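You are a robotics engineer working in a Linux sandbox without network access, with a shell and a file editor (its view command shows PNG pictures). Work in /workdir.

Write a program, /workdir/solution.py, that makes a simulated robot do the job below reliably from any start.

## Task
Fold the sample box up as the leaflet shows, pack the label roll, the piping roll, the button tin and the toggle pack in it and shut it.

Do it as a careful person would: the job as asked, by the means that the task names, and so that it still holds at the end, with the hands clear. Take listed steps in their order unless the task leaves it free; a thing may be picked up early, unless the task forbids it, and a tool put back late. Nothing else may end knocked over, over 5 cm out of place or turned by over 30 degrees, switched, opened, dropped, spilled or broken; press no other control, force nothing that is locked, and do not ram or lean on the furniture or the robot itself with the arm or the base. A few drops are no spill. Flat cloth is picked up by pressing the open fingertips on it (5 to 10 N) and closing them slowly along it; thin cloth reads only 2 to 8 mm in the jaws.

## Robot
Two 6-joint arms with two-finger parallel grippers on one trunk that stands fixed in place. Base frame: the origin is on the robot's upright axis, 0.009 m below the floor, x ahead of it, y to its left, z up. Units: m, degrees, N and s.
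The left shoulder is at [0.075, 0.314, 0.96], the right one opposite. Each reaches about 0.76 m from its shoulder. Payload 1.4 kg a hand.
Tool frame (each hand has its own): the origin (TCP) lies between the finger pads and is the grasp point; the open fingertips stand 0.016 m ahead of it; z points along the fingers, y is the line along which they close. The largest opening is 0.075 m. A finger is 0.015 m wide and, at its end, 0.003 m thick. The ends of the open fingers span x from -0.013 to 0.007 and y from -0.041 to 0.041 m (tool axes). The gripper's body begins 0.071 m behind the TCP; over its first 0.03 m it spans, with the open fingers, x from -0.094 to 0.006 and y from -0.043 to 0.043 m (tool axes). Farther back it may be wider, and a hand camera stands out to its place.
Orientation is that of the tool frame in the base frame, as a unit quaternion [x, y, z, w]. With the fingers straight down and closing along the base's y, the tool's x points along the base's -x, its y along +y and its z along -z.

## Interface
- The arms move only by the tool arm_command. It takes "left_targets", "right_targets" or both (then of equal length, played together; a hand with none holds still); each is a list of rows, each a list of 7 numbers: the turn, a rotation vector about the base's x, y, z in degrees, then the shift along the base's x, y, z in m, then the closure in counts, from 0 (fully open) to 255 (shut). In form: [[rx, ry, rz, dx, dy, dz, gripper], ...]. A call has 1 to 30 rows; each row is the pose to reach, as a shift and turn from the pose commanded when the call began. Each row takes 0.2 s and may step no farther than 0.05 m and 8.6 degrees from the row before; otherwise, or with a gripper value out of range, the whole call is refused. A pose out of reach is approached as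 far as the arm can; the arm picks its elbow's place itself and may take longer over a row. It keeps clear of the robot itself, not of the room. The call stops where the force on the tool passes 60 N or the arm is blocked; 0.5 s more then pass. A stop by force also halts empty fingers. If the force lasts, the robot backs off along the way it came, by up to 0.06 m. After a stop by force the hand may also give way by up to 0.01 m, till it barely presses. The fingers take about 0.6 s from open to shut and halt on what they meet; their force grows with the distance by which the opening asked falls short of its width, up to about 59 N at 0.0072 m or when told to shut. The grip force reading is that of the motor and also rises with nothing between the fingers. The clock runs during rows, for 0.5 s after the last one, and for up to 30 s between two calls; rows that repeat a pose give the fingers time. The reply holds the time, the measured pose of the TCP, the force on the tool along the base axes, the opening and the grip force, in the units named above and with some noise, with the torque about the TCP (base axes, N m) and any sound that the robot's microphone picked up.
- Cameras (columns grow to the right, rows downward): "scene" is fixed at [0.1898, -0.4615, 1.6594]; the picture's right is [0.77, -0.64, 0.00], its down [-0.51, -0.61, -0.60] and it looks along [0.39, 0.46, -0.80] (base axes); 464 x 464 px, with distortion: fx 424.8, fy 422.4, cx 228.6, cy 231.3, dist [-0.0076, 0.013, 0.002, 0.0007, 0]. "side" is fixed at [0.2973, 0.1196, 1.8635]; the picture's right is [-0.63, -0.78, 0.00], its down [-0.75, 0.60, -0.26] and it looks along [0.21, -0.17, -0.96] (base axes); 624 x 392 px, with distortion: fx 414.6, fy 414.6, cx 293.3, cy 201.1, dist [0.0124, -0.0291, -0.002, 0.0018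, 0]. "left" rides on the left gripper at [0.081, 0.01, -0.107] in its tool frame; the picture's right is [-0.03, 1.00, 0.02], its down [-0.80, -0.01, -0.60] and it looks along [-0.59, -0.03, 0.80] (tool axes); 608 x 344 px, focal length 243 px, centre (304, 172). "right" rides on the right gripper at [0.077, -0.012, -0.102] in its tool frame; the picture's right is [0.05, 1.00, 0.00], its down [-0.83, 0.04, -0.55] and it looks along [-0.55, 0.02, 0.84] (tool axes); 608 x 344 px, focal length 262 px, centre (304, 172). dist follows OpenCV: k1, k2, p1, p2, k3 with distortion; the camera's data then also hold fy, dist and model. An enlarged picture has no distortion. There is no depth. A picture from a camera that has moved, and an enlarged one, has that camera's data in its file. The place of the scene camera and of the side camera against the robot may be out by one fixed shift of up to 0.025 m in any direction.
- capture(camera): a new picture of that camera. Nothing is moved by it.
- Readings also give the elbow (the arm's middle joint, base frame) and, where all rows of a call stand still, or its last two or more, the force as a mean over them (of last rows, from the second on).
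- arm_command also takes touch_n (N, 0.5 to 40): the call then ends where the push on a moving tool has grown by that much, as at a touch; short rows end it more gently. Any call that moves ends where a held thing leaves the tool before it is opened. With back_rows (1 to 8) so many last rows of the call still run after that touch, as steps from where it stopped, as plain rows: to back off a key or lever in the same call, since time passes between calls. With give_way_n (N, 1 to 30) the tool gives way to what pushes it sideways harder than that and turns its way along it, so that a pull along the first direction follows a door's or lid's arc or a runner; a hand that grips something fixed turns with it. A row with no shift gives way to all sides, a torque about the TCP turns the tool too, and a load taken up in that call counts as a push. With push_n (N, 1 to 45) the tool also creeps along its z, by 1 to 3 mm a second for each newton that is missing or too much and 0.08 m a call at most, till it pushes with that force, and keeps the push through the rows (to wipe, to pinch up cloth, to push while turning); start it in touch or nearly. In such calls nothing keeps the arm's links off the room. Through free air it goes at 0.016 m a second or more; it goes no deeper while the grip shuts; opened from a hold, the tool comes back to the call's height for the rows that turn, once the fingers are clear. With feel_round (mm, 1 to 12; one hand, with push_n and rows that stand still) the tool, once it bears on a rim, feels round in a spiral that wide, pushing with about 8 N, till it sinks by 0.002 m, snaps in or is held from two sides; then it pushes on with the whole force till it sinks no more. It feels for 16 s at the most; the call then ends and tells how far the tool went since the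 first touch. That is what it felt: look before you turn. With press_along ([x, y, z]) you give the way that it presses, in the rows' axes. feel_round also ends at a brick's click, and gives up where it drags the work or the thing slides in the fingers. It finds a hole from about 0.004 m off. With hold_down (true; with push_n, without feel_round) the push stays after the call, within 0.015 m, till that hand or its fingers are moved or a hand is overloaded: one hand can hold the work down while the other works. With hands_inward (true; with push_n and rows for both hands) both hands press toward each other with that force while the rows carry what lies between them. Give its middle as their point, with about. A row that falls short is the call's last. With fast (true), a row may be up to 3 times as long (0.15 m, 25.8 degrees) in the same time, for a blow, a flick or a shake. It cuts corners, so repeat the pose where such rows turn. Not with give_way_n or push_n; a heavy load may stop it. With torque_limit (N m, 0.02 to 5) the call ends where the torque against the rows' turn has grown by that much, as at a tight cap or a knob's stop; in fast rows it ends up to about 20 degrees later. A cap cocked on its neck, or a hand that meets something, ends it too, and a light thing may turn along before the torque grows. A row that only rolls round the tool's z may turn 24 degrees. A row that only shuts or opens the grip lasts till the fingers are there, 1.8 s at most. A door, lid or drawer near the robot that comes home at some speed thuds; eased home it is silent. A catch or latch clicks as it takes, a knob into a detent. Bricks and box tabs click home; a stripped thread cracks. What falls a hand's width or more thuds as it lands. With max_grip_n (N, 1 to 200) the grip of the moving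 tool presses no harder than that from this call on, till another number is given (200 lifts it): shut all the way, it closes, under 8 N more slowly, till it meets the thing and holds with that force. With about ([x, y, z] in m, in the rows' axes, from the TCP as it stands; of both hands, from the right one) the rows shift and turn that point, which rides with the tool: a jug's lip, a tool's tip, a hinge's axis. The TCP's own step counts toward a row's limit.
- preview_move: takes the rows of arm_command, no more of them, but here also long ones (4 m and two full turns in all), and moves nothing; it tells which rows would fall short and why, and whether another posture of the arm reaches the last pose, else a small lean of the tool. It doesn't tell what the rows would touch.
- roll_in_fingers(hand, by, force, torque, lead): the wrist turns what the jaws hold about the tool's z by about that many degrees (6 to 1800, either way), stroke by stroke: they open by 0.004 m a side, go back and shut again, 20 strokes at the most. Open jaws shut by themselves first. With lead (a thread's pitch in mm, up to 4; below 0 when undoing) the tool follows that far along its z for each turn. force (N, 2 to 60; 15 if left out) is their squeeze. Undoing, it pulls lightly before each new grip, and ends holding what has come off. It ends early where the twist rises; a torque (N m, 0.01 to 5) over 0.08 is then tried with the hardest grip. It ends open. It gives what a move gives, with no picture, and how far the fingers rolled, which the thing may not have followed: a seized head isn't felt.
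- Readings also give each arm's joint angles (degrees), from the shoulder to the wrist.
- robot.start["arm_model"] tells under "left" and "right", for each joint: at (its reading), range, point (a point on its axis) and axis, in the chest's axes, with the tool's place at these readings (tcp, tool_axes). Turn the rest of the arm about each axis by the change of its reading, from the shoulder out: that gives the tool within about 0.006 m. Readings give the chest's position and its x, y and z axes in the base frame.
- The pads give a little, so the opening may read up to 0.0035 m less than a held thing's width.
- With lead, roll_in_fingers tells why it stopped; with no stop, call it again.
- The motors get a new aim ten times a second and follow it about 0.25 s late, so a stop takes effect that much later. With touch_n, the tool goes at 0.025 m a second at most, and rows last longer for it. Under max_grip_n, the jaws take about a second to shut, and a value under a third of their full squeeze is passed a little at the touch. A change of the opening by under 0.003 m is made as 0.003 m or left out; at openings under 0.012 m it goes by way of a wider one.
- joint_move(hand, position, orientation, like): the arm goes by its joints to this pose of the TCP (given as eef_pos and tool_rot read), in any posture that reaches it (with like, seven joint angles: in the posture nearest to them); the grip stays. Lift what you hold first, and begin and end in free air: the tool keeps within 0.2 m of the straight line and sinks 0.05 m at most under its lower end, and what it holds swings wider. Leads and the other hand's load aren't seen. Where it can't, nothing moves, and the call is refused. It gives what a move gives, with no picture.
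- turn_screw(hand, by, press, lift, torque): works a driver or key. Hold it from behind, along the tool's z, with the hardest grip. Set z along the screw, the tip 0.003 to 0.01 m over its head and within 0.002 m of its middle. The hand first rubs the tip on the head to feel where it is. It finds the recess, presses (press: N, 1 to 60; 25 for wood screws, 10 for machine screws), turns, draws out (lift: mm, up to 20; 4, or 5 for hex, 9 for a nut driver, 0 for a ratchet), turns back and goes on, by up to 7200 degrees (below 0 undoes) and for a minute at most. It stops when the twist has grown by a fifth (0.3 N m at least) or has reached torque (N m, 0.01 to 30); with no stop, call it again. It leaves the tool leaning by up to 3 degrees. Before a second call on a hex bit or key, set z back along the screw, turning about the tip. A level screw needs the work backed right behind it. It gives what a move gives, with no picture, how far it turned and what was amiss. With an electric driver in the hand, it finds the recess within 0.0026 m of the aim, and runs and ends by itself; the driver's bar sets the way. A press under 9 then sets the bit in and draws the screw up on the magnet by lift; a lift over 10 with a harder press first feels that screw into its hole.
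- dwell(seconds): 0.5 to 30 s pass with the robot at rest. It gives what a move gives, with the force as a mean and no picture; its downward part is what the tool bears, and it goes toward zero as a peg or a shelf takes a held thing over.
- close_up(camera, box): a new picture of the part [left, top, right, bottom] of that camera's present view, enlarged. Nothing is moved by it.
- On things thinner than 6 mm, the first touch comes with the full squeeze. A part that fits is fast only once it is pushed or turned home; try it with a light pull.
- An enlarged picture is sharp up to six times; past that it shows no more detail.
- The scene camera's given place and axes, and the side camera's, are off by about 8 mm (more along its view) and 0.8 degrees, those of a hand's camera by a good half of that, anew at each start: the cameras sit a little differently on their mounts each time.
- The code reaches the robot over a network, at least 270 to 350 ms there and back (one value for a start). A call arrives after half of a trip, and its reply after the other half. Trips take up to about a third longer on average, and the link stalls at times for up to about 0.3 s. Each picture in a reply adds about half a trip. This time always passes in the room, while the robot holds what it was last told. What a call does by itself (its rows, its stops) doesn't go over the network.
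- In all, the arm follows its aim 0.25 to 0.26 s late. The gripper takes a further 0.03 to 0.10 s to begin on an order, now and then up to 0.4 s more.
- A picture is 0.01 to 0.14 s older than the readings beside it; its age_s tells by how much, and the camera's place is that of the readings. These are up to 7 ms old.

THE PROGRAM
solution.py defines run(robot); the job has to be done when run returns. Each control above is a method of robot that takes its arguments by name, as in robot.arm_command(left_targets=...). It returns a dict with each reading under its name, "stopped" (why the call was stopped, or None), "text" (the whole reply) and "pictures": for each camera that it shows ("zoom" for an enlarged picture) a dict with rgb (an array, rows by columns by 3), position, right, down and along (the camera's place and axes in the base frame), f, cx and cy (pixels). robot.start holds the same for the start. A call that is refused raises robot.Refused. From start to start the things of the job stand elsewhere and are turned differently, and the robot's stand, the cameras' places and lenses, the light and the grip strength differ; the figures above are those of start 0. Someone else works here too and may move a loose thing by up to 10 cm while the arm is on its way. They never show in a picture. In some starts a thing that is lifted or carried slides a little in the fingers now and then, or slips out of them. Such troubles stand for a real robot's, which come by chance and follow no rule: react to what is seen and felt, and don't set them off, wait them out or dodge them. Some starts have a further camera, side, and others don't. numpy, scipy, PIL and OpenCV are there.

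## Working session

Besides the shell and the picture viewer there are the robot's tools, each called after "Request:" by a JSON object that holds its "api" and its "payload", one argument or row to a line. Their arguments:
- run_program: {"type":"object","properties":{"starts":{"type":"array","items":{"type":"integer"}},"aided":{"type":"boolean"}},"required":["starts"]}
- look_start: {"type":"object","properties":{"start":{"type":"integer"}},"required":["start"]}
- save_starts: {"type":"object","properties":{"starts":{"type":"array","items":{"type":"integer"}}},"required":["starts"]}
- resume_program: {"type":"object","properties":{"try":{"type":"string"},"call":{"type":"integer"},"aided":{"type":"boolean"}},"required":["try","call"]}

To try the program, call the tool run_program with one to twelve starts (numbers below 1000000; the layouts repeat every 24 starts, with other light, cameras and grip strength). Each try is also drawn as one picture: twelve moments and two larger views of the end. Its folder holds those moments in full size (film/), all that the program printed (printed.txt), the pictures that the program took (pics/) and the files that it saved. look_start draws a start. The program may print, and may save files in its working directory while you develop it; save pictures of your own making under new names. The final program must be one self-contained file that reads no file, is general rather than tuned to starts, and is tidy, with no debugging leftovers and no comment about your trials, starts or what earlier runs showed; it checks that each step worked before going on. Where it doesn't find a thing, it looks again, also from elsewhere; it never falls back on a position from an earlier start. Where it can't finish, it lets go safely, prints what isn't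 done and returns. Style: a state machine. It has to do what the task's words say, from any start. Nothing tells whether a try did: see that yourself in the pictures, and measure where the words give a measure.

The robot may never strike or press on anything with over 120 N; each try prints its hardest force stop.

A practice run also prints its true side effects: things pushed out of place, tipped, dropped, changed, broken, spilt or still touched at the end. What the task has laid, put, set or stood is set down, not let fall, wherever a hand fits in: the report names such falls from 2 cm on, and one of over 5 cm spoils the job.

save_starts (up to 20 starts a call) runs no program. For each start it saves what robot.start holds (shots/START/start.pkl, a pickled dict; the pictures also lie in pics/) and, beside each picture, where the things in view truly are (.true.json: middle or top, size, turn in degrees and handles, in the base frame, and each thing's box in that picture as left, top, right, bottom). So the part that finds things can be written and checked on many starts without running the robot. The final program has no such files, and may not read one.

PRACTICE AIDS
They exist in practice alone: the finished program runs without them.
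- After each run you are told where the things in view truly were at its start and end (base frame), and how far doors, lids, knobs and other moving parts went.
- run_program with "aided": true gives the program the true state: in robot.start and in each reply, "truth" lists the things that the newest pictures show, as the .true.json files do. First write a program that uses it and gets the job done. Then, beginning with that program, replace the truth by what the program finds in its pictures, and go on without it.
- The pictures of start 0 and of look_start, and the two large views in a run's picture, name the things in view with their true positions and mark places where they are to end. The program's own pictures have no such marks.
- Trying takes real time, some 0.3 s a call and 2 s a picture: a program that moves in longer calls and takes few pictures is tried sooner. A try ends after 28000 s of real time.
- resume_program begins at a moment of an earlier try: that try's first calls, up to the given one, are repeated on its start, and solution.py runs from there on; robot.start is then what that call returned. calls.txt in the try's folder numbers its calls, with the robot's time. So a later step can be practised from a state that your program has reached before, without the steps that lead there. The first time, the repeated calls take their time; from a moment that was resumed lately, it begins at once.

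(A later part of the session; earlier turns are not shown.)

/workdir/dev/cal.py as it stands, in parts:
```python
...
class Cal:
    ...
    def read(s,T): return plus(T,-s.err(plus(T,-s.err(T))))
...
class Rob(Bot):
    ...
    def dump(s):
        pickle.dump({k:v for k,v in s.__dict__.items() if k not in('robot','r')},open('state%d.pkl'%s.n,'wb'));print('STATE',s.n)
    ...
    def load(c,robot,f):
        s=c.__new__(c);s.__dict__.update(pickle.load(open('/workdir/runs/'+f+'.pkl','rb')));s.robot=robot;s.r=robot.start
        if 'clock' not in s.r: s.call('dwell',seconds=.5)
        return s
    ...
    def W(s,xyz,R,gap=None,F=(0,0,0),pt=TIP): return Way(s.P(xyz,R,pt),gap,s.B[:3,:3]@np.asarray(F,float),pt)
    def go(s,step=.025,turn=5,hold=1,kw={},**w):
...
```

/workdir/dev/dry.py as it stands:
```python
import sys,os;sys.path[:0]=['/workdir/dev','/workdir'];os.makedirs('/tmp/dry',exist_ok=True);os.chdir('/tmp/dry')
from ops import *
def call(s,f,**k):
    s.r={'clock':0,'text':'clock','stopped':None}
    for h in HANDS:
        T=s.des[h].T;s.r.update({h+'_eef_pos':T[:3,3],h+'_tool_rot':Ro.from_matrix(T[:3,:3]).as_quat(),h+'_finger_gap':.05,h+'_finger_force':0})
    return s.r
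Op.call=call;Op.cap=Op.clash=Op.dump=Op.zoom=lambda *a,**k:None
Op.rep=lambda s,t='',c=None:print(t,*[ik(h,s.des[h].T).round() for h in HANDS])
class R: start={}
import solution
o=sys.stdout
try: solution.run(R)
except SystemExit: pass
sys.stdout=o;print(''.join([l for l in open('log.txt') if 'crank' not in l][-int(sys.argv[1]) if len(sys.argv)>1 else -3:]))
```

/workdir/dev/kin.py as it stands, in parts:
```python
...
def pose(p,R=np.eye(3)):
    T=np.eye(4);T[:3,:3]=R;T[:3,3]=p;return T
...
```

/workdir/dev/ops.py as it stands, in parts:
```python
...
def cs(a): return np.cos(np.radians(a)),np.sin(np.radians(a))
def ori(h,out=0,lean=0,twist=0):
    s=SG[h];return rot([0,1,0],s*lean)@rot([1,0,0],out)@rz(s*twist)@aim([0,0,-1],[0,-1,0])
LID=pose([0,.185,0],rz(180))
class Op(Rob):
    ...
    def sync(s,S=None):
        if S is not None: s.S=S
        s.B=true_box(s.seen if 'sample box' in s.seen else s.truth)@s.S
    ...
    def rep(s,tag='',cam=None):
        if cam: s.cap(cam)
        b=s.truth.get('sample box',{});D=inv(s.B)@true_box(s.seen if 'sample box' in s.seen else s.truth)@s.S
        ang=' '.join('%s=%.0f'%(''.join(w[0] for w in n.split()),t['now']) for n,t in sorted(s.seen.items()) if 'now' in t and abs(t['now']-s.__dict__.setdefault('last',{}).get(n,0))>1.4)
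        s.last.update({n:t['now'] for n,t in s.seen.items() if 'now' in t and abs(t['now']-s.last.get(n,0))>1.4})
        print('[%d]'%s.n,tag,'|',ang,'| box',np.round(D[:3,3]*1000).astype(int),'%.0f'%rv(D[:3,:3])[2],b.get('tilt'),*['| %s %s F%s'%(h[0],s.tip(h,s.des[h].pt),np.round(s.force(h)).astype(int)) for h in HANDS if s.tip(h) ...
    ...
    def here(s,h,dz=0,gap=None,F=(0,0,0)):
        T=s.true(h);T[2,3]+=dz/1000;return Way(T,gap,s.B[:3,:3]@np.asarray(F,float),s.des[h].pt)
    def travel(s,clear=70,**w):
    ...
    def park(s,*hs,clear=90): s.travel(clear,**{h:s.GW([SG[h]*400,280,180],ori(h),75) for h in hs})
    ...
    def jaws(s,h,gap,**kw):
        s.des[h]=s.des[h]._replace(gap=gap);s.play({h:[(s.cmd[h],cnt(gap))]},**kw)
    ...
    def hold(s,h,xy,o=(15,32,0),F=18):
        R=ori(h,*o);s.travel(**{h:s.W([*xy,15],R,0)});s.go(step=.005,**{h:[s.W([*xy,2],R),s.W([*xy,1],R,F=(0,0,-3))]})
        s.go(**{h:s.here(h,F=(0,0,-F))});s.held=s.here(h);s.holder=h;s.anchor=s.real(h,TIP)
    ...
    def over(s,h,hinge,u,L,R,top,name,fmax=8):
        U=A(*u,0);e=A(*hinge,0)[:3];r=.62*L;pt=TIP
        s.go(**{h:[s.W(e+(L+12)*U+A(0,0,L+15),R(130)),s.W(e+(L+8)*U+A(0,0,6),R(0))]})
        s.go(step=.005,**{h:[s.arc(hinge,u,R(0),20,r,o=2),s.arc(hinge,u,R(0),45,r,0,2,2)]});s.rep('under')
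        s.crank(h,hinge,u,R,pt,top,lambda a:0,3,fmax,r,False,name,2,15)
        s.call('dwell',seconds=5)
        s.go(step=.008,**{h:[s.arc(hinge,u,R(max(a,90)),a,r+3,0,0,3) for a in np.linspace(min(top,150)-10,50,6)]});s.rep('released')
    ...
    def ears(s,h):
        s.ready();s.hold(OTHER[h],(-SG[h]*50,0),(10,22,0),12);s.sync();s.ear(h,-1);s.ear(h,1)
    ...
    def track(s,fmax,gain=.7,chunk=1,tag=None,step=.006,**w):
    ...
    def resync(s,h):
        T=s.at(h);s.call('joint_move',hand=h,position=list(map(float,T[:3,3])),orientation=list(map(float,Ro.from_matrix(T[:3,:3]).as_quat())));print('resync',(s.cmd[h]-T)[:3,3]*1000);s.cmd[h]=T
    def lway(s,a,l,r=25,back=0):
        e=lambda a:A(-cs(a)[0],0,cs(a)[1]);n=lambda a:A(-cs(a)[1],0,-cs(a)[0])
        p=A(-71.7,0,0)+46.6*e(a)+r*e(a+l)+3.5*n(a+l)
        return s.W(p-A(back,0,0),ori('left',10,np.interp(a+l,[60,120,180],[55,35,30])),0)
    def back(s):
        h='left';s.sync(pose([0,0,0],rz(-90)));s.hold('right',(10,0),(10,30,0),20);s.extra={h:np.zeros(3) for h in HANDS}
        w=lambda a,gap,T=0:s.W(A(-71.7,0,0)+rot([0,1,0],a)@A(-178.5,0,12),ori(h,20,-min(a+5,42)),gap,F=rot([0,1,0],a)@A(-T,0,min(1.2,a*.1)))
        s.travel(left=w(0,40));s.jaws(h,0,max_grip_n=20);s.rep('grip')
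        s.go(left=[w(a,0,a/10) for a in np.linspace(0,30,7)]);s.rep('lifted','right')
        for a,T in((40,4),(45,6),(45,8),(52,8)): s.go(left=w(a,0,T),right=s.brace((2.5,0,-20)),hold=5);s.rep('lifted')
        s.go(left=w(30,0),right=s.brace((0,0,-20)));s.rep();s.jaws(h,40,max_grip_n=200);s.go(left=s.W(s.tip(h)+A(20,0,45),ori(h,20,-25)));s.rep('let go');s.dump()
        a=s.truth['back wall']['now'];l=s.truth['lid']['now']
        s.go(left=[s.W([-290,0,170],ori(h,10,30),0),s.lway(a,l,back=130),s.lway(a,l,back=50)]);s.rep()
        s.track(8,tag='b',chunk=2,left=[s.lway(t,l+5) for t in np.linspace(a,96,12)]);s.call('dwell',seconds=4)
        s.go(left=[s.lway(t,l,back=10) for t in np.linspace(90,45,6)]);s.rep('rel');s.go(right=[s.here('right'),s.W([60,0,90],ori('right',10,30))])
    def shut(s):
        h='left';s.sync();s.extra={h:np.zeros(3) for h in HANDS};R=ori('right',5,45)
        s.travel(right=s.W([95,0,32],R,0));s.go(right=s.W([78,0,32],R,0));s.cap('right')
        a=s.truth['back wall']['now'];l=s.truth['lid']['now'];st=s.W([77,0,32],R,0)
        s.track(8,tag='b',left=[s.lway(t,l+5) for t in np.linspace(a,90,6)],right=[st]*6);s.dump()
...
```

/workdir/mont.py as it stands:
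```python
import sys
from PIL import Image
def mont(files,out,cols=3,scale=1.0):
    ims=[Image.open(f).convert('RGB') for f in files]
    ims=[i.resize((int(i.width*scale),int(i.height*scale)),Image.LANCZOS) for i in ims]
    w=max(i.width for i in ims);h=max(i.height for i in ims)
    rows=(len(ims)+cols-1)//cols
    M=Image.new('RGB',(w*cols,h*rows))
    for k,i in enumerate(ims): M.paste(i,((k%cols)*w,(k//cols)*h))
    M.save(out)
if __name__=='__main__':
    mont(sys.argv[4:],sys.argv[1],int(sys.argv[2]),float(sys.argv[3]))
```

```bash
cd /workdir && cat $(./last)/log.txt | cut -c1-220; rm v/a.png; python3 mont.py v/a.png 3 .8 $(./last)/l[123].png 2>&1 | tail -1
```

```text
resync [-4.9  0.2  0.2]
resync [-6.   1.6  1.9]
[368] grip |  | box [0 0 0] 0 0 | l [-251.7    0.4   10.2] F[0 0 0]
[370] lifted | bw=13 l=22 lf=88 | box [0 0 0] 0 0 | l [-220.1   -1.    98.7] F[-2  0  4]
[371] lifted | bw=15 l=34 lf=82 | box [0 0 0] 0 0 | l [-199.2   -0.7  121.3] F[-2  0  5]
[372] lifted | bw=19 l=36 lf=77 | box [0 0 1] 0 1 | l [-190.8   -0.9  133.2] F[-2  0  7]
[373] lifted | l=35 | box [ 0 -1  1] 0 0 | l [-191.2   -1.2  133.5] F[-4  0  8]
[374] lifted | bw=28 lf=72 | box [ 0 -1  3] 0 3 | l [-177.4   -1.5  149.5] F[-2  0  9]
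[375]  | bw=14 l=23 lf=88 | box [ 0 -1  0] 0 0 | l [-219.    -0.7   99.4] F[0 0 1]
[377] let go | bw=3 lbe=79 | box [ 0 -1  0] 0 0 | l [-197.4    2.4  145.7] F[ 0  0 -2]
STATE 377
[378]  | bw=9 l=19 | box [ 0 -1  0] 0 0 | l [-192.6   -1.     5.9] F[0 0 0]
[379] b0 [-141    0   18] | bw=0 l=51 lf=97 | box [0 0 0] 0 0 | l [-153.    -1.4   33.6] F[ 16   5 -10]
[380] b2 [-133    0   38] | bw=15 l=47 | box [ 0 -1  0] -0 0 | l [-132.1    0.7   31.1] F[ 5  1 -2]
[381] b4 [-119    0   54] | bw=22 l=52 | box [ 1 -1  0] -0 0 | l [-124.3    1.    40.2] F[5 0 0]
[382] b6 [-101    0   65] | bw=28 l=82 lf=95 rbe=85 | box [ 1 -1  0] -0 0 | l [-97.4   7.7  71.2] F[ 3 -1  1]
[383] b8 [-81   0  71] | bw=46 l=76 | box [ 1 -1  0] -0 0 | l [-77.    7.   79.1] F[ 6  0 -3]
[384] b10 [-60   0  71] | bw=67 l=66 lf=99 rlw=108 | box [ 1 -1  0] -0 0 | l [-54.5   6.2  81. ] F[ 6 -1 -4]
[386] rel | bw=34 l=41 rlw=103 | box [ 1 -1  0] -0 0 | l [-132.     1.1   49.7] F[0 0 1]
STATE 387
[392] b0 [77  0 32] | lbe=88 lf=95 | box [4 1 0] -0 0 | l [-118.2   -1.8   50.4] F[0 0 0] | r [78.1 -0.4 31.4] F[-1  0 -1]
[393] b1 [77  0 32] | bw=42 l=43 | box [4 2 0] 0 0 | l [-109.1   -0.7   56.3] F[0 0 0] | r [77.5  1.3 32.1] F[-1  0 -1]
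[394] b2 [77  0 32] | bw=50 l=46 | box [4 1 0] -1 0 | l [-98.2   0.2  61.7] F[ 1  0 -1] | r [77.8 -0.6 31.5] F[-1  0 -1]
[395] b3 [77  0 32] | bw=59 l=53 rbe=87 | box [4 2 0] -1 0 | l [-84.5   1.1  66.9] F[ 2  0 -1] | r [77.8 -0.2 31.5] F[-1  0 -1]
[396] b4 [77  0 32] | bw=69 l=56 | box [4 2 0] -1 0 | l [-71.4   0.5  67.4] F[2 0 0] | r [77.6 -0.  31.4] F[-1  0 -1]
[397] b5 [77  0 32] | bw=80 rbe=89 | box [4 2 0] -1 0 | l [-57.4   0.1  65.9] F[ 2  0 -1] | r [77.4 -0.1 31.5] F[-2  0 -1]
STATE 397
[398] l0 [77  0 32] | bw=84 | box [4 2 0] 0 0 | l [-53.4  -1.3  65. ] F[2 0 0] | r [77.4  1.2 32.2] F[-2  0 -1]
[399] l1 [77  0 32] | bw=86 | box [4 2 0] 0 0 | l [-50.7  -1.3  64.1] F[1 0 0] | r [77.   0.8 31.7] F[-2  0 -1]
[400] l2 [77  0 32] | bw=89 l=57 | box [3 3 0] -1 0 | l [-48.3   0.5  62.7] F[1 0 0] | r [76.5  0.2 31.6] F[-2  0  0]
[401] l3 [77  0 32] | lbe=90 l=59 | box [3 3 0] -1 0 | l [-46.7   0.5  61.3] F[ 1  1 -1] | r [76.7  0.3 31.6] F[-2  0  0]
[402] l4 [77  0 32] | l=66 | box [3 3 0] -1 0 | l [-45.4   0.6  58.6] F[ 2  1 -3] | r [76.7  0.3 31.6] F[-1  0  0]
[403] l5 [77  0 32] | l=72 | box [3 3 0] -1 0 | l [-44.3   0.6  55.7] F[ 1  1 -2] | r [76.7  0.4 31.7] F[-1  0  0]
[404] l6 [77  0 32] |  | box [3 3 0] -1 0 | l [-44.6   1.   54.8] F[ 2  1 -4] | r [76.8  0.4 31.7] F[-1  0  0]
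[405] l7 [77  0 32] |  | box [3 3 0] -1 0 | l [-44.3   0.9  54.2] F[ 3  2 -6] | r [76.8  0.5 31.7] F[-1 -1  0]
STATE 405
```

View /workdir/v/a.png

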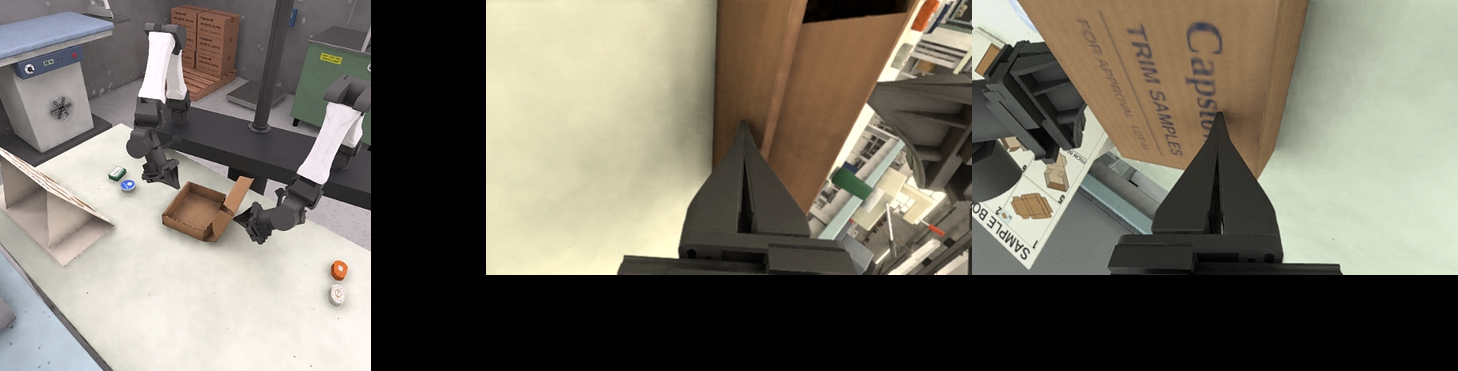

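```bash
cd /workdir
cat > solution.py <<'E'
import sys;sys.path.insert(0,'/workdir/dev')
from ops import *
def run(robot):
    sys.stdout=open('log.txt','w',1)
    b=Op.load(robot,'040_start2/state405');s=b;s.extra={h:np.zeros(3) for h in HANDS}
    s.go(step=.005,left=[s.lway(90,60),s.lway(80,65)]);s.rep()
    s.track(10,tag='l',left=[s.lway(a,l) for a,l in((80,75),(80,85),(80,95),(85,95),(90,95),(95,92))]);s.dump()
    R=ori('right',5,45);s.go(right=[s.W([90,0,40],R),s.W([85,0,85],R),s.W([52,0,80],R)]);s.go(step=.005,right=s.W([52,0,48],R,F=(0,0,-2)));s.rep()
    for F in(5,10,20): s.go(right=s.here('right',F=(0,0,-F)),hold=3);s.rep()
    s.go(left=[s.here('left'),s.here('left',70)]);s.rep()
    s.go(right=[s.here('right'),s.here('right',70)],hold=15);s.rep();s.cap('scene','l1');s.dump()
E
```

```text
(no output)
```

Request:
{"api": "resume_program", "payload": {
  "try": "040_start2",
  "call": 405,
  "aided": true
}}

```text
start 2: the program ran to its end; ended at 994 s after 15 calls; force stops 0; side effects: trim box lid is still touched; trim piping was dropped, not set down; label roll was let fall 3 cm into its place; piping roll was let fall 5 cm into its place; picture: runs/041_start2/film.png
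truly, at the start (base frame, m): sample box middle [0.395, -0.072, 0.741], turned -75.0 degrees; label roll middle [0.477, 0.178, 0.75]; sample box inside top [0.397, -0.071, 0.742], turned -75.0 degrees; piping roll middle [0.305, 0.258, 0.75]; button tin middle [0.242, -0.261, 0.749], turned 76.0 degrees; toggle pack middle [0.202, -0.356, 0.749], turned -4.0 degrees; sample box right front ear middle [0.33, -0.203, 0.741], turned to -0.0 degrees (shut 90.0, open 0.0); sample box right side middle [0.424, -0.178, 0.741], turned to 0.0 degrees (shut 90.0, open 0.0); sample box wall top middle [0.277, -0.103, 0.741], turned to -0.0 degrees (shut 90.0, open 0.0); sample box inner wall middle [0.252, -0.11, 0.741], turned to 0.0 degrees (shut 90.0, open 0.0); sample box front wall middle [0.303, -0.096, 0.741], turned to -0.0 degrees (shut 90.0, open 0.0); sample box left front ear middle [0.273, 0.01, 0.741], turned to -0.0 degrees (shut 90.0, open 0.0); sample box left side middle [0.367, 0.035, 0.741], turned to 0.0 degrees (shut 90.0, open 0.0); sample box right back ear middle [0.515, -0.153, 0.741], turned to 0.0 degrees (shut 90.0, open 0.0); sample box left back ear middle [0.459, 0.059, 0.741], turned to 0.0 degrees (shut 90.0, open 0.0); sample box back wall middle [0.487, -0.047, 0.741], turned to -0.0 degrees (shut 90.0, open 0.0)
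truly, at the end (base frame, m): sample box middle [0.388, -0.08, 0.741], turned -2.0 degrees; label roll middle [0.481, 0.376, 0.75]; sample box inside top [0.388, -0.078, 0.742], turned -2.0 degrees; piping roll middle [0.4, 0.375, 0.75]; button tin middle [0.381, -0.34, 0.749], turned 63.0 degrees; toggle pack middle [0.34, -0.417, 0.749], turned 0.0 degrees; sample box lid middle [0.39, -0.021, 0.84], turned to 58.7 degrees (shut 90.0, open 0.0); sample box lid flap middle [0.388, -0.071, 0.885], turned to 95.0 degrees (shut 90.0, open 0.0); sample box wall top middle [0.385, -0.148, 0.789], turned to 81.1 degrees (shut 90.0, open 0.0); sample box left lid wing middle [0.309, -0.034, 0.833], turned to 93.9 degrees (shut 90.0, open 0.0); sample box right lid wing middle [0.468, -0.041, 0.833], turned to 102.7 degrees (shut 90.0, open 0.0); sample box inner wall middle [0.385, -0.144, 0.766], turned to 97.9 degrees (shut 90.0, open 0.0); sample box front wall middle [0.385, -0.151, 0.765], turned to 89.5 degrees (shut 90.0, open 0.0); sample box back wall middle [0.391, 0.003, 0.762], turned to 62.7 degrees (shut 90.0, open 0.0); sample box left back ear middle [0.331, -0.008, 0.765], turned to 88.2 degrees (shut 90.0, open 0.0); sample box right back ear middle [0.451, -0.013, 0.765], turned to 87.6 degrees (shut 90.0, open 0.0)
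truly, parts that move: sample box right front ear turns from 90 (shut) to 0 (open) degrees: -0 at the start, -0 to -0 on the way, -0 at the end; sample box right side turns from 90 (shut) to 0 (open) degrees: 0 at the start, 0 to 89.5 on the way, 89.5 at the end; sample box wall top turns from 90 (shut) to 0 (open) degrees: -0 at the start, -0 to 81.2 on the way, 81.1 at the end; sample box inner wall turns from 90 (shut) to 0 (open) degrees: 0 at the start, 0 to 97.9 on the way, 97.9 at the end; sample box front wall turns from 90 (shut) to 0 (open) degrees: -0 at the start, -0 to 89.5 on the way, 89.5 at the end; sample box left front ear turns from 90 (shut) to 0 (open) degrees: -0 at the start, -0 to -0 on the way, -0 at the end; sample box left side turns from 90 (shut) to 0 (open) degrees: 0 at the start, 0 to 89.5 on the way, 89.5 at the end; sample box right back ear turns from 90 (shut) to 0 (open) degrees: 0 at the start, 0 to 124.1 on the way, 87.6 at the end
```

```bash
cd /workdir && cat $(./last)/log.txt | cut -c1-220
```

```text
[406]  | bw=80 l=59 | box [3 3 0] -2 0 | l [-60.9   4.4  66.3] F[0 0 0] | r [76.8 -0.2 32. ] F[-1  0  0]
[407] l0 [-59   0  60] |  | box [3 3 0] -2 0 | l [-58.4   1.9  64.2] F[ 1  0 -2] | r [76.8 -0.3 32. ] F[-1  0  0]
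[408] l1 [-57   0  56] | bw=84 l=65 | box [3 3 0] -2 0 | l [-53.    1.5  60.9] F[ 1  0 -2] | r [76.8 -0.3 32. ] F[-1  0  0]
[409] l2 [-55   0  52] | l=73 | box [3 3 0] -2 0 | l [-50.3   1.8  57.1] F[ 1  1 -4] | r [76.8 -0.3 32. ] F[-1  0  0]
[410] l3 [-51   0  50] | bw=88 l=80 | box [3 3 0] -2 0 | l [-46.6   1.6  52.8] F[ 0  0 -3] | r [76.8 -0.4 32. ] F[-1  0  0]
[411] l4 [-46   0  48] | bw=90 l=83 | box [3 3 0] -2 0 | l [-43.9   1.5  50.5] F[ 1  1 -5] | r [76.8 -0.4 32. ] F[-1  0  0]
[412] l5 [-42   0  47] | l=89 | box [3 3 0] -2 0 | l [-43.2   1.4  47.5] F[ 2  1 -6] | r [76.8 -0.4 32. ] F[-2  0  0]
STATE 412
[414]  | l=92 | box [3 3 0] -2 0 | l [-43.3   1.5  46.2] F[ 2  1 -6] | r [55.8 -2.  43.8] F[-1  1 -2]
[415]  |  | box [3 3 0] -2 0 | l [-43.2   1.6  46.1] F[ 2  1 -6] | r [56.8 -2.  42.1] F[ 0  0 -4]
[416]  |  | box [3 3 0] -2 0 | l [-43.2   1.6  46.1] F[ 2  1 -6] | r [56.7 -2.2 41.4] F[ 0  0 -9]
[417]  |  | box [3 3 0] -2 0 | l [-43.1   1.7  46.1] F[ 2  1 -6]
[418]  |  | box [3 3 0] -2 0 | l [-43.5   2.8 119.9] F[ 1  0 -1]
[419]  | bw=63 lbe=88 l=59 | box [7 3 0] -1 0 | l [-44.4   1.8 119.5] F[ 1  0 -2] | r [ 57.   -1.8 111.6] F[0 0 0]
STATE 420
```

```bash
cd /workdir
python3 - <<'E'
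s=open('dev/ops.py').read()
s=s[:s.index("    def back(s)")]+'''    def back(s):
        h='left';s.sync(pose([0,0,0],rz(-90)));s.hold('right',(15,25),(10,32,0),20);s.extra={h:np.zeros(3) for h in HANDS}
        w=lambda a,gap,T=0:s.W(A(-71.7,-81,0)+rot([0,1,0],a)@A(-93,0,14),ori(h,0,max(40-a,-20),90),gap,F=rot([0,1,0],a)@A(0,0,T))
        s.travel(left=w(0,40));s.jaws(h,0,max_grip_n=12);s.rep('grip')
        for a,T in((15,2.5),(30,3),(45,2),(60,2),(75,2),(88,3),(92,3)): s.go(step=.008,left=w(a,0,T));s.rep('lifted')
        s.call('dwell',seconds=4);s.go(left=[w(a,0) for a in(80,70,60,52)]);s.rep();s.jaws(h,40,max_grip_n=200);s.go(left=s.here(h,70));s.rep('let go')
        s.go(right=[s.here('right'),s.W([60,0,90],ori('right',10,30))],left=s.W([-260,-60,190],ori(h,10,20,40),0))
    def shut(s,r=40):
        h='left';s.sync();s.extra={h:np.zeros(3) for h in HANDS};R=ori('right',5,45)
        s.travel(right=s.W([95,0,32],R,0));s.go(right=s.W([78,0,32],R,0));s.cap('right')
        a=s.truth['back wall']['now'];l=s.truth['lid']['now'];st=s.W([77,0,32],R,0)
        s.go(left=[s.lway(a,l,r,back=130),s.lway(a,l,r,back=30)]);s.rep()
        s.track(8,tag='b',chunk=2,left=[s.lway(t,l+5,r) for t in np.linspace(a,90,6)],right=[st]*6);s.dump()
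        s.track(8,tag='l',left=[s.lway(91,t,r) for t in np.linspace(l+10,62,6)],right=[st]*6);s.dump()
'''
open('dev/ops.py','w').write(s)
E
cat > solution.py <<'E'
import sys;sys.path.insert(0,'/workdir/dev')
from ops import *
def run(robot):
    sys.stdout=open('log.txt','w',1)
    s=Op.load(robot,'037_start2/state345');s.resync('left');h='left'
    s.over(h,(-86.5,0),(-1,0),38.2,lambda a:ori(h,5,np.interp(a,[60,130],[45,15])),125,'lid flap');s.park('left','right');s.resync('right');s.dump()
    s.back();s.dump();s.cap('scene','l1');s.shut();s.cap('right','l2');s.cap('scene','l3')
E
python3 dev/dry.py 3
```

```text
l3 [77  0 32] [ 33.  30. 108.   9.  65.  40.] [  4.  37. 118.  14.  46.  11.]
l4 [77  0 32] [ 34.  31. 107.   9.  66.  40.] [  4.  37. 118.  14.  46.  11.]
l5 [77  0 32] [ 35.  33. 106.   9.  67.  41.] [  4.  37. 118.  14.  46.  11.]
```

Request:
{"api": "resume_program", "payload": {
  "try": "037_start2",
  "call": 345,
  "aided": true
}}

```text
start 2: the program ran to its end; ended at 895 s after 25 calls; force stops 0; side effects: trim box is still touched; trim box left dust is still touched; trim piping was dropped, not set down; label roll was let fall 3 cm into its place; piping roll was let fall 5 cm into its place; picture: runs/042_start2/film.png
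truly, at the start (base frame, m): sample box middle [0.395, -0.072, 0.741], turned -75.0 degrees; label roll middle [0.477, 0.178, 0.75]; sample box inside top [0.397, -0.071, 0.742], turned -75.0 degrees; piping roll middle [0.305, 0.258, 0.75]; button tin middle [0.242, -0.261, 0.749], turned 76.0 degrees; toggle pack middle [0.202, -0.356, 0.749], turned -4.0 degrees; sample box right front ear middle [0.33, -0.203, 0.741], turned to -0.0 degrees (shut 90.0, open 0.0); sample box right side middle [0.424, -0.178, 0.741], turned to 0.0 degrees (shut 90.0, open 0.0); sample box wall top middle [0.277, -0.103, 0.741], turned to -0.0 degrees (shut 90.0, open 0.0); sample box inner wall middle [0.252, -0.11, 0.741], turned to 0.0 degrees (shut 90.0, open 0.0); sample box front wall middle [0.303, -0.096, 0.741], turned to -0.0 degrees (shut 90.0, open 0.0); sample box left front ear middle [0.273, 0.01, 0.741], turned to -0.0 degrees (shut 90.0, open 0.0); sample box left side middle [0.367, 0.035, 0.741], turned to 0.0 degrees (shut 90.0, open 0.0); sample box right back ear middle [0.515, -0.153, 0.741], turned to 0.0 degrees (shut 90.0, open 0.0); sample box left back ear middle [0.459, 0.059, 0.741], turned to 0.0 degrees (shut 90.0, open 0.0); sample box back wall middle [0.487, -0.047, 0.741], turned to -0.0 degrees (shut 90.0, open 0.0)
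truly, at the end (base frame, m): sample box middle [0.383, -0.078, 0.75], turned 1.0 degrees; label roll middle [0.481, 0.376, 0.75]; sample box inside top [0.383, -0.077, 0.751], turned 1.0 degrees; piping roll middle [0.4, 0.375, 0.75]; button tin middle [0.381, -0.34, 0.749], turned 63.0 degrees; toggle pack middle [0.34, -0.417, 0.749], turned 0.0 degrees; sample box left lid wing middle [0.298, 0.045, 0.851], turned to 90.4 degrees (shut 90.0, open 0.0); sample box inner wall middle [0.384, -0.146, 0.766], turned to 95.9 degrees (shut 90.0, open 0.0); sample box front wall middle [0.385, -0.153, 0.764], turned to 89.4 degrees (shut 90.0, open 0.0); sample box wall top middle [0.385, -0.152, 0.788], turned to 83.2 degrees (shut 90.0, open 0.0); sample box right side middle [0.47, -0.079, 0.773], turned to 89.1 degrees (shut 90.0, open 0.0); sample box left back ear middle [0.32, -0.009, 0.783], turned to 77.2 degrees (shut 90.0, open 0.0); sample box lid middle [0.38, 0.062, 0.841], turned to 38.4 degrees (shut 90.0, open 0.0); sample box right back ear middle [0.442, -0.008, 0.782], turned to 80.5 degrees (shut 90.0, open 0.0); sample box back wall middle [0.381, 0.014, 0.769], turned to 19.9 degrees (shut 90.0, open 0.0); sample box left side middle [0.296, -0.083, 0.773], turned to 88.4 degrees (shut 90.0, open 0.0)
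truly, parts that move: sample box right front ear turns from 90 (shut) to 0 (open) degrees: -0 at the start, -0 to -0 on the way, -0 at the end; sample box right side turns from 90 (shut) to 0 (open) degrees: 0 at the start, 0 to 89.2 on the way, 89.1 at the end; sample box wall top turns from 90 (shut) to 0 (open) degrees: -0 at the start, -0 to 83.2 on the way, 83.2 at the end; sample box inner wall turns from 90 (shut) to 0 (open) degrees: 0 at the start, 0 to 97.8 on the way, 95.9 at the end; sample box front wall turns from 90 (shut) to 0 (open) degrees: -0 at the start, -0 to 89.5 on the way, 89.4 at the end; sample box left front ear turns from 90 (shut) to 0 (open) degrees: -0 at the start, -0 to -0 on the way, -0 at the end; sample box left side turns from 90 (shut) to 0 (open) degrees: 0 at the start, 0 to 88.8 on the way, 88.4 at the end; sample box right back ear turns from 90 (shut) to 0 (open) degrees: 0 at the start, 0 to 80.6 on the way, 80.5 at the end
```

```bash
cd /workdir && cat $(./last)/log.txt | cut -c1-220
```

```text
resync [ 3.  -5.  41.5]
[348] under | lf=55 | box [4 0 0] -0 0 | l [-102.5   -2.    16.6] F[1 0 2]
  crank 61/71 r23 f-1,2.1 | 75/82 r23 f1,2.8 | 81/90 r23 f1,3.1 | 92/95 r23 f1,4.1 | 103/106 r22 f-1,3.4 | 116/118 r22 f-0,3.8 | 126/126 r21 f-1,3.4
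[357] released | lf=74 | box [4 0 0] -0 0 | l [-107.2   -0.3   17.2] F[0 0 0]
resync [-5.5  0.2  0.9]
STATE 360
[365] grip | iw=96 llw=90 wt=83 | box [1 0 3] -0 2 | l [-165.1  -83.    12.7] F[-1  0  1]
[366] lifted | bw=11 l=2 | box [2 0 3] -1 2 | l [-158.1  -81.9   36.3] F[0 0 3]
[367] lifted | bw=15 l=12 | box [ 2 -1  5] -0 4 | l [-148.3  -83.5   54.1] F[1 0 7]
[368] lifted | bw=16 l=26 | box [ 3 -1  6] -0 5 | l [-136.5  -85.2   68.9] F[3 0 7]
[369] lifted | bw=18 lbe=76 l=39 | box [ 5 -3  8] 1 6 | l [-119.9  -90.4   79.7] F[6 1 7]
  # 370 None ['left hand out of reach, approached as far as the arm can: row 3 (row 3: the arm would meet the other arm; short by 0.006 m and 0.0 degrees)']
```

```bash
cd /workdir
python3 - <<'E'
s=open('dev/ops.py').read()
s=s.replace("s.hold('right',(15,25),(10,32,0),20)","s.hold('right',(-5,30),(10,34,0),25)")
s=s.replace("for a,T in((15,2.5),(30,3),(45,2),(60,2),(75,2),(88,3),(92,3)): s.go(step=.008,left=w(a,0,T));s.rep('lifted')","for a,T in((15,3),(30,8),(40,10),(50,10),(60,8),(70,6)): s.go(step=.008,left=w(a,0)._replace(F=A(0,0,T)));s.rep('lifted')")
s=s.replace("for a in(80,70,60,52)","for a in(60,50,40)").replace("s.jaws(h,0,max_grip_n=12);s.rep('grip')","s.jaws(h,0,max_grip_n=40);s.rep('grip')")
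open('dev/ops.py','w').write(s)
E
cat > solution.py <<'E'
import sys;sys.path.insert(0,'/workdir/dev')
from ops import *
def run(robot):
    sys.stdout=open('log.txt','w',1)
    s=Op.load(robot,'042_start2/state360')
    s.back();s.dump();s.cap('scene','l1');s.shut();s.cap('right','l2');s.cap('scene','l3')
E
```

```text
(no output)
```

Request:
{"api": "resume_program", "payload": {
  "try": "042_start2",
  "call": 360,
  "aided": true
}}

```text
start 2: the program ran to its end; ended at 896 s after 11 calls; force stops 0; side effects: trim box is still touched; trim box left dust is still touched; trim piping was dropped, not set down; label roll was let fall 3 cm into its place; piping roll was let fall 5 cm into its place; picture: runs/043_start2/film.png
truly, at the start (base frame, m): sample box middle [0.395, -0.072, 0.741], turned -75.0 degrees; label roll middle [0.477, 0.178, 0.75]; sample box inside top [0.397, -0.071, 0.742], turned -75.0 degrees; piping roll middle [0.305, 0.258, 0.75]; button tin middle [0.242, -0.261, 0.749], turned 76.0 degrees; toggle pack middle [0.202, -0.356, 0.749], turned -4.0 degrees; sample box right front ear middle [0.33, -0.203, 0.741], turned to -0.0 degrees (shut 90.0, open 0.0); sample box right side middle [0.424, -0.178, 0.741], turned to 0.0 degrees (shut 90.0, open 0.0); sample box wall top middle [0.277, -0.103, 0.741], turned to -0.0 degrees (shut 90.0, open 0.0); sample box inner wall middle [0.252, -0.11, 0.741], turned to 0.0 degrees (shut 90.0, open 0.0); sample box front wall middle [0.303, -0.096, 0.741], turned to -0.0 degrees (shut 90.0, open 0.0); sample box left front ear middle [0.273, 0.01, 0.741], turned to -0.0 degrees (shut 90.0, open 0.0); sample box left side middle [0.367, 0.035, 0.741],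 turned to 0.0 degrees (shut 90.0, open 0.0); sample box right back ear middle [0.515, -0.153, 0.741], turned to 0.0 degrees (shut 90.0, open 0.0); sample box left back ear middle [0.459, 0.059, 0.741], turned to 0.0 degrees (shut 90.0, open 0.0); sample box back wall middle [0.487, -0.047, 0.741], turned to -0.0 degrees (shut 90.0, open 0.0)
truly, at the end (base frame, m): sample box middle [0.383, -0.077, 0.748], turned 2.0 degrees; label roll middle [0.481, 0.376, 0.75]; sample box inside top [0.383, -0.075, 0.75], turned 2.0 degrees; piping roll middle [0.4, 0.375, 0.75]; button tin middle [0.381, -0.34, 0.749], turned 63.0 degrees; toggle pack middle [0.34, -0.417, 0.749], turned 0.0 degrees; sample box left lid wing middle [0.302, 0.048, 0.849], turned to 87.8 degrees (shut 90.0, open 0.0); sample box right side middle [0.471, -0.074, 0.766], turned to 88.5 degrees (shut 90.0, open 0.0); sample box inner wall middle [0.387, -0.142, 0.772], turned to 99.7 degrees (shut 90.0, open 0.0); sample box front wall middle [0.387, -0.149, 0.771], turned to 89.5 degrees (shut 90.0, open 0.0); sample box wall top middle [0.388, -0.146, 0.795], turned to 79.3 degrees (shut 90.0, open 0.0); sample box left back ear middle [0.321, -0.007, 0.778], turned to 81.1 degrees (shut 90.0, open 0.0); sample box right back ear middle [0.443, -0.004, 0.77], turned to 81.8 degrees (shut 90.0, open 0.0); sample box lid middle [0.384, 0.065, 0.833], turned to 32.0 degrees (shut 90.0, open 0.0); sample box back wall middle [0.38, 0.015, 0.762], turned to 29.7 degrees (shut 90.0, open 0.0); sample box left side middle [0.297, -0.081, 0.778], turned to 88.2 degrees (shut 90.0, open 0.0)
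truly, parts that move: sample box right front ear turns from 90 (shut) to 0 (open) degrees: -0 at the start, -0 to -0 on the way, -0 at the end; sample box right side turns from 90 (shut) to 0 (open) degrees: 0 at the start, 0 to 89.2 on the way, 88.5 at the end; sample box wall top turns from 90 (shut) to 0 (open) degrees: -0 at the start, -0 to 81.2 on the way, 79.3 at the end; sample box inner wall turns from 90 (shut) to 0 (open) degrees: 0 at the start, 0 to 99.7 on the way, 99.7 at the end; sample box front wall turns from 90 (shut) to 0 (open) degrees: -0 at the start, -0 to 89.5 on the way, 89.5 at the end; sample box left front ear turns from 90 (shut) to 0 (open) degrees: -0 at the start, -0 to -0 on the way, -0 at the end; sample box left side turns from 90 (shut) to 0 (open) degrees: 0 at the start, 0 to 88.8 on the way, 88.2 at the end; sample box right back ear turns from 90 (shut) to 0 (open) degrees: 0 at the start, 0 to 81.8 on the way, 81.8 at the end
```

```bash
cd /workdir && cat $(./last)/log.txt | cut -c1-180
```

```text
[365] grip | llw=90 | box [0 0 0] -0 0 | l [-164.7  -84.6   12.9] F[0 0 0]
[366] lifted | bw=14 | box [0 0 0] -0 0 | l [-157.2  -82.9   36.7] F[-1  0  4]
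[367] lifted | bw=16 l=12 | box [0 0 3] -0 3 | l [-146.9  -82.9   56.9] F[ 0  0 10]
[368] lifted | bw=18 l=18 | box [ 1 -1  7] 0 5 | l [-138.7  -83.8   71.9] F[ 1  0 10]
[369] lifted | bw=20 lbe=77 l=26 | box [1 0 8] 0 6 | l [-129.3  -85.1   81. ] F[ 2  1 12]
[370] lifted | bw=24 iw=99 lbe=79 llw=89 l=34 wt=80 | box [ 4 -2  8] 2 4 | l [-115.4  -88.9   85.6] F[ 3  2 11]
  # 371 None ['left hand out of reach, approached as far as the arm can: row 3 (row 3: the arm would meet the other arm; short by 0.006 m and 0.0 degrees)', 'the left forearm leant
```

```bash
cd /workdir && tail -1 $(./last)/log.txt | cut -c150-; cat >> dev/ops.py <<'E'
    def back0(s):
        h='left';s.sync(pose([0,0,0],rz(-90)));s.hold('right',(-5,0),(10,32,0),20);s.extra={h:np.zeros(3) for h in HANDS}
        w=lambda a,gap,T=0:s.W(A(-71.7,0,0)+rot([0,1,0],a)@A(-183,0,12),ori(h,20,16-a),gap,F=rot([0,1,0],a)@A(-T,0,min(1.2,a*.1)))
        s.travel(left=w(0,40));s.jaws(h,0,max_grip_n=20)
        s.go(left=[w(a,0) for a in np.linspace(0,45,9)],hold=10);s.rep('lifted')
        s.go(left=w(22,0));s.jaws(h,40,max_grip_n=200);s.go(left=s.here(h,45));s.rep('let go')
        a=s.truth['back wall']['now'];l=s.truth['lid']['now']
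        s.go(left=[s.W([-290,0,140],ori(h,10,30),0),s.lway(a,l,back=130),s.lway(a,l,back=40)]);s.rep()
        s.track(8,tag='b',chunk=2,left=[s.lway(t,l) for t,l in zip(np.linspace(5,62,8),np.linspace(60,50,8))]);s.call('dwell',seconds=4)
        s.go(left=[s.lway(t,l,back=10) for t in np.linspace(70,35,6)]);s.rep('rel');s.go(right=[s.here('right'),s.W([60,0,90],ori('right',10,30))])
E
cat > solution.py <<'E'
import sys;sys.path.insert(0,'/workdir/dev')
from ops import *
def run(robot):
    sys.stdout=open('log.txt','w',1)
    s=Op.load(robot,'042_start2/state360')
    s.back0();s.dump();s.shut(30);s.cap('right','l2');s.cap('scene','l3');print(s.truth['lid flap'])
E
```

```text
rees)', 'the left forearm leant on something, up to 9 N']
```

Request:
{"api": "resume_program", "payload": {
  "try": "042_start2",
  "call": 360,
  "aided": true
}}

```text
start 2: the program ran to its end; ended at 946 s after 32 calls; force stops 0; side effects: trim box front is still touched; trim box lid is still touched; trim piping was dropped, not set down; label roll was let fall 3 cm into its place; piping roll was let fall 5 cm into its place; picture: runs/044_start2/film.png
truly, at the start (base frame, m): sample box middle [0.395, -0.072, 0.741], turned -75.0 degrees; label roll middle [0.477, 0.178, 0.75]; sample box inside top [0.397, -0.071, 0.742], turned -75.0 degrees; piping roll middle [0.305, 0.258, 0.75]; button tin middle [0.242, -0.261, 0.749], turned 76.0 degrees; toggle pack middle [0.202, -0.356, 0.749], turned -4.0 degrees; sample box right front ear middle [0.33, -0.203, 0.741], turned to -0.0 degrees (shut 90.0, open 0.0); sample box right side middle [0.424, -0.178, 0.741], turned to 0.0 degrees (shut 90.0, open 0.0); sample box wall top middle [0.277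, -0.103, 0.741], turned to -0.0 degrees (shut 90.0, open 0.0); sample box inner wall middle [0.252, -0.11, 0.741], turned to 0.0 degrees (shut 90.0, open 0.0); sample box front wall middle [0.303, -0.096, 0.741], turned to -0.0 degrees (shut 90.0, open 0.0); sample box left front ear middle [0.273, 0.01, 0.741], turned to -0.0 degrees (shut 90.0, open 0.0); sample box left side middle [0.367, 0.035, 0.741], turned to 0.0 degrees (shut 90.0, open 0.0); sample box right back ear middle [0.515, -0.153, 0.741], turned to 0.0 degrees (shut 90.0, open 0.0); sample box left back ear middle [0.459, 0.059, 0.741], turned to 0.0 degrees (shut 90.0, open 0.0); sample box back wall middle [0.487, -0.047, 0.741], turned to -0.0 degrees (shut 90.0, open 0.0)
truly, at the end (base frame, m): sample box middle [0.387, -0.08, 0.741], turned -2.0 degrees; label roll middle [0.481, 0.376, 0.75]; sample box inside top [0.387, -0.079, 0.742], turned -2.0 degrees; piping roll middle [0.4, 0.375, 0.75]; button tin middle [0.381, -0.34, 0.749], turned 63.0 degrees; toggle pack middle [0.34, -0.417, 0.749], turned 0.0 degrees; sample box wall top middle [0.385, -0.149, 0.789], turned to 81.2 degrees (shut 90.0, open 0.0); sample box front wall middle [0.384, -0.152, 0.765], turned to 89.7 degrees (shut 90.0, open 0.0); sample box inner wall middle [0.385, -0.145, 0.766], turned to 97.8 degrees (shut 90.0, open 0.0); sample box lid middle [0.388, -0.056, 0.813], turned to 83.4 degrees (shut 90.0, open 0.0); sample box lid flap middle [0.385, -0.129, 0.825], turned to 73.8 degrees (shut 90.0, open 0.0); sample box back wall middle [0.39, -0.002, 0.764], turned to 72.7 degrees (shut 90.0, open 0.0); sample box right lid wing middle [0.462, -0.068, 0.799], turned to 115.0 degrees (shut 90.0, open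 0.0); sample box left lid wing middle [0.31, -0.063, 0.798], turned to 105.2 degrees (shut 90.0, open 0.0); sample box right back ear middle [0.467, -0.04, 0.765], turned to 160.8 degrees (shut 90.0, open 0.0); sample box left back ear middle [0.308, -0.035, 0.765], turned to 166.9 degrees (shut 90.0, open 0.0)
truly, parts that move: sample box right front ear turns from 90 (shut) to 0 (open) degrees: -0 at the start, -0 to -0 on the way, -0 at the end; sample box right side turns from 90 (shut) to 0 (open) degrees: 0 at the start, 0 to 89.1 on the way, 89.1 at the end; sample box wall top turns from 90 (shut) to 0 (open) degrees: -0 at the start, -0 to 81.2 on the way, 81.2 at the end; sample box inner wall turns from 90 (shut) to 0 (open) degrees: 0 at the start, 0 to 97.8 on the way, 97.8 at the end; sample box front wall turns from 90 (shut) to 0 (open) degrees: -0 at the start, -0 to 90.1 on the way, 89.7 at the end; sample box left front ear turns from 90 (shut) to 0 (open) degrees: -0 at the start, -0 to -0 on the way, -0 at the end; sample box left side turns from 90 (shut) to 0 (open) degrees: 0 at the start, 0 to 88.8 on the way, 88.6 at the end; sample box right back ear turns from 90 (shut) to 0 (open) degrees: 0 at the start, 0 to 160.8 on the way, 160.8 at the end
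```

```bash
cd /workdir && cat $(./last)/log.txt | cut -c1-180
```

```text
[366] lifted | bw=14 l=43 lf=60 | box [0 0 0] -0 0 | l [-184.6   -2.5  132.4] F[0 0 3]
[369] let go | bw=0 l=18 lf=67 | box [0 0 0] 0 0 | l [-229.9    5.2  131.7] F[ 0  0 -1]
[370]  | l=33 lf=87 | box [0 0 0] 0 0 | l [-185.7   -5.9    5.8] F[ 3  2 -2]
[371] b0 [-128    0   33] | bw=8 l=55 | box [4 0 0] -1 0 | l [-132.    -0.6   31.8] F[ 2  0 -1]
[372] b2 [-118    0   48] | bw=14 l=57 | box [4 0 0] -1 0 | l [-125.9   -0.2   38.6] F[4 0 0]
[373] b4 [-104    0   59] | l=88 | box [4 0 0] -1 0 | l [-106.2    1.6   55.4] F[ 2 -1  2]
[374] b6 [-87   0  66] | bw=23 lbe=114 lf=74 | box [4 0 0] -1 0 | l [-94.2   1.1  66. ] F[ 7  0 -3]
[376] rel | bw=10 l=53 | box [4 0 0] -1 0 | l [-139.9    1.1   42.6] F[0 0 1]
STATE 377
[381]  | lbe=81 l=46 | box [0 0 0] -0 0 | l [-163.1   -0.9   33.2] F[-1  0  0] | r [76.5 -0.1 32.6] F[1 0 1]
[382] b0 [77  0 32] | bw=16 l=63 | box [1 0 2] 0 1 | l [-124.5   -0.6   47.5] F[2 0 0] | r [76.6 -0.2 32.2] F[0 0 0]
[383] b2 [77  0 32] | bw=23 lbe=88 l=86 rbe=86 | box [6 2 0] -0 0 | l [-96.    1.3  64. ] F[ 4  0 -1] | r [79.9  1.2 31.3] F[-1  0 -1]
[384] b4 [77  0 32] | bw=64 lbe=163 llw=105 l=82 rbe=154 rlw=115 | box [6 2 0] 0 0 | l [-48.5  -1.   68.2] F[ 3  0 -1] | r [79.6  1.1 31.3] F[-2  0 -1]
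STATE 384
[385] l0 [77  0 32] | bw=70 lbe=165 rbe=158 | box [6 2 0] 0 0 | l [-42.5  -0.8  66.4] F[ 3  1 -2] | r [79.1  1.  31.5] F[-3  0 -2]
[386] l1 [77  0 32] |  | box [6 2 0] 0 0 | l [-42.7  -0.3  65.9] F[ 4  1 -3] | r [78.7  1.  31.4] F[-4  0 -2]
[387] l2 [77  0 32] | bw=72 rbe=160 | box [3 1 0] -0 0 | l [-42.9   0.1  64.7] F[ 3  1 -3] | r [76.1  0.5 31.2] F[-3  0 -1]
[388] l3 [77  0 32] |  | box [3 1 0] -0 0 | l [-43.    0.2  64.5] F[ 3  1 -3] | r [76.5  0.6 31.1] F[-3  0 -1]
[389] l4 [77  0 32] | lbe=167 | box [3 1 0] -0 0 | l [-42.8   0.4  64.2] F[ 2  1 -2] | r [76.2  0.6 31.3] F[-3  0 -1]
[390] l5 [77  0 32] |  | box [3 1 0] -0 0 | l [-43.4   0.5  64. ] F[ 3  1 -3] | r [76.3  0.5 31.4] F[-3  0 -1]
STATE 390
{'name': 'sample box lid flap', 'centre': [0.385, -0.129, 0.825], 'handles': [[0.385, -0.136, 0.816]], 'moves': 'turns', 'axis': [1.0, -0.04, 0.0], 'pivot': [0.386, -0.116, 0.84], 
```

```bash
cd /workdir
python3 - <<'E'
s=open('dev/ops.py').read()
s=s[:s.index("    def back0(s)")]+'''    def back0(s):
        h='left';s.sync(pose([0,0,0],rz(-90)));s.hold('right',(-5,0),(10,32,0),20);s.extra={h:np.zeros(3) for h in HANDS}
        w=lambda a,gap,T=0:s.W(A(-71.7,0,0)+rot([0,1,0],a)@A(-183,0,12),ori(h,20,12-a),gap,F=rot([0,1,0],a)@A(-T,0,min(1.2,a*.1)))
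        s.travel(left=w(0,40));s.jaws(h,0,max_grip_n=20)
        for b in(20,30,40,50): s.go(left=[w(a,0,min(4,a/6)) for a in np.linspace(b-10,b,3)],hold=2);s.rep('lifted')
        s.call('dwell',seconds=3);s.go(left=w(28,0));s.jaws(h,40,max_grip_n=200);s.go(left=s.here(h,45));s.rep('let go');s.dump()
        a=s.truth['back wall']['now'];l=s.truth['lid']['now']
        s.go(left=[s.W([-290,0,150],ori(h,10,30),0),s.lway(a,l,back=130),s.lway(a,l,back=40)]);s.rep()
        s.track(8,tag='b',chunk=2,left=[s.lway(t,l+5) for t in np.linspace(a,94,12)]);s.call('dwell',seconds=4)
        s.go(left=[s.lway(t,l,back=10) for t in np.linspace(85,45,6)]);s.rep('rel');s.go(right=[s.here('right'),s.W([60,0,90],ori('right',10,30))])
'''
open('dev/ops.py','w').write(s)
E
cat > solution.py <<'E'
import sys;sys.path.insert(0,'/workdir/dev')
from ops import *
def run(robot):
    sys.stdout=open('log.txt','w',1)
    s=Op.load(robot,'042_start2/state360');s.sync(pose([0,0,0],rz(-90)));h='left'
    R=ori('right',5,42);s.travel(right=s.W([68,0,60],R,0));s.go(step=.005,right=s.W([68,0,49],R,F=(0,0,-3)));s.go(right=s.here('right',F=(0,0,-15)))
    for f in(-1,1):
        w=lambda a,gap,dz=0:s.W(A(-68.25,f*86.5,25+dz)+(35 if f>0 else 27)*A(-cs(a)[0],-f*cs(a)[1],0),rz(f*(a-90))@ori(h,0),gap)
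        s.travel(left=w(78,30));s.go(left=[w(78,5)]*3+[w(a,5) for a in np.linspace(78,158,8)],hold=20);s.rep('ear')
        s.go(left=[w(a,5) for a in np.linspace(150,88,5)]+[w(88,30),w(88,30),w(88,30,45)]);s.rep('rel')
    s.go(right=[s.here('right'),s.here('right',30)]);s.travel(left=s.W([-250,0,80],ori(h,10)));s.dump()
    s.back0();s.dump();s.shut(35);s.cap('right','l2');s.cap('scene','l3');print(s.truth['lid flap'])
E
python3 dev/dry.py 2
```

```text
l5 [77  0 32] [ 34.  32. 107.   9.  67.  40.] [  3.  37. 118.  14.  46.  11.]
{'name': 'sample box lid flap', 'centre': [0.392, 0.185, 0.759], 'handles': [[0.392, 0.189, 0.771]], 'moves': 'turns', 'axis': [1.0, -0.02, 0.0], 'pivot': [0.392, 0.18, 0.741], 'now': 73.5, 'shut_open': [90.0, 0.0]}
```

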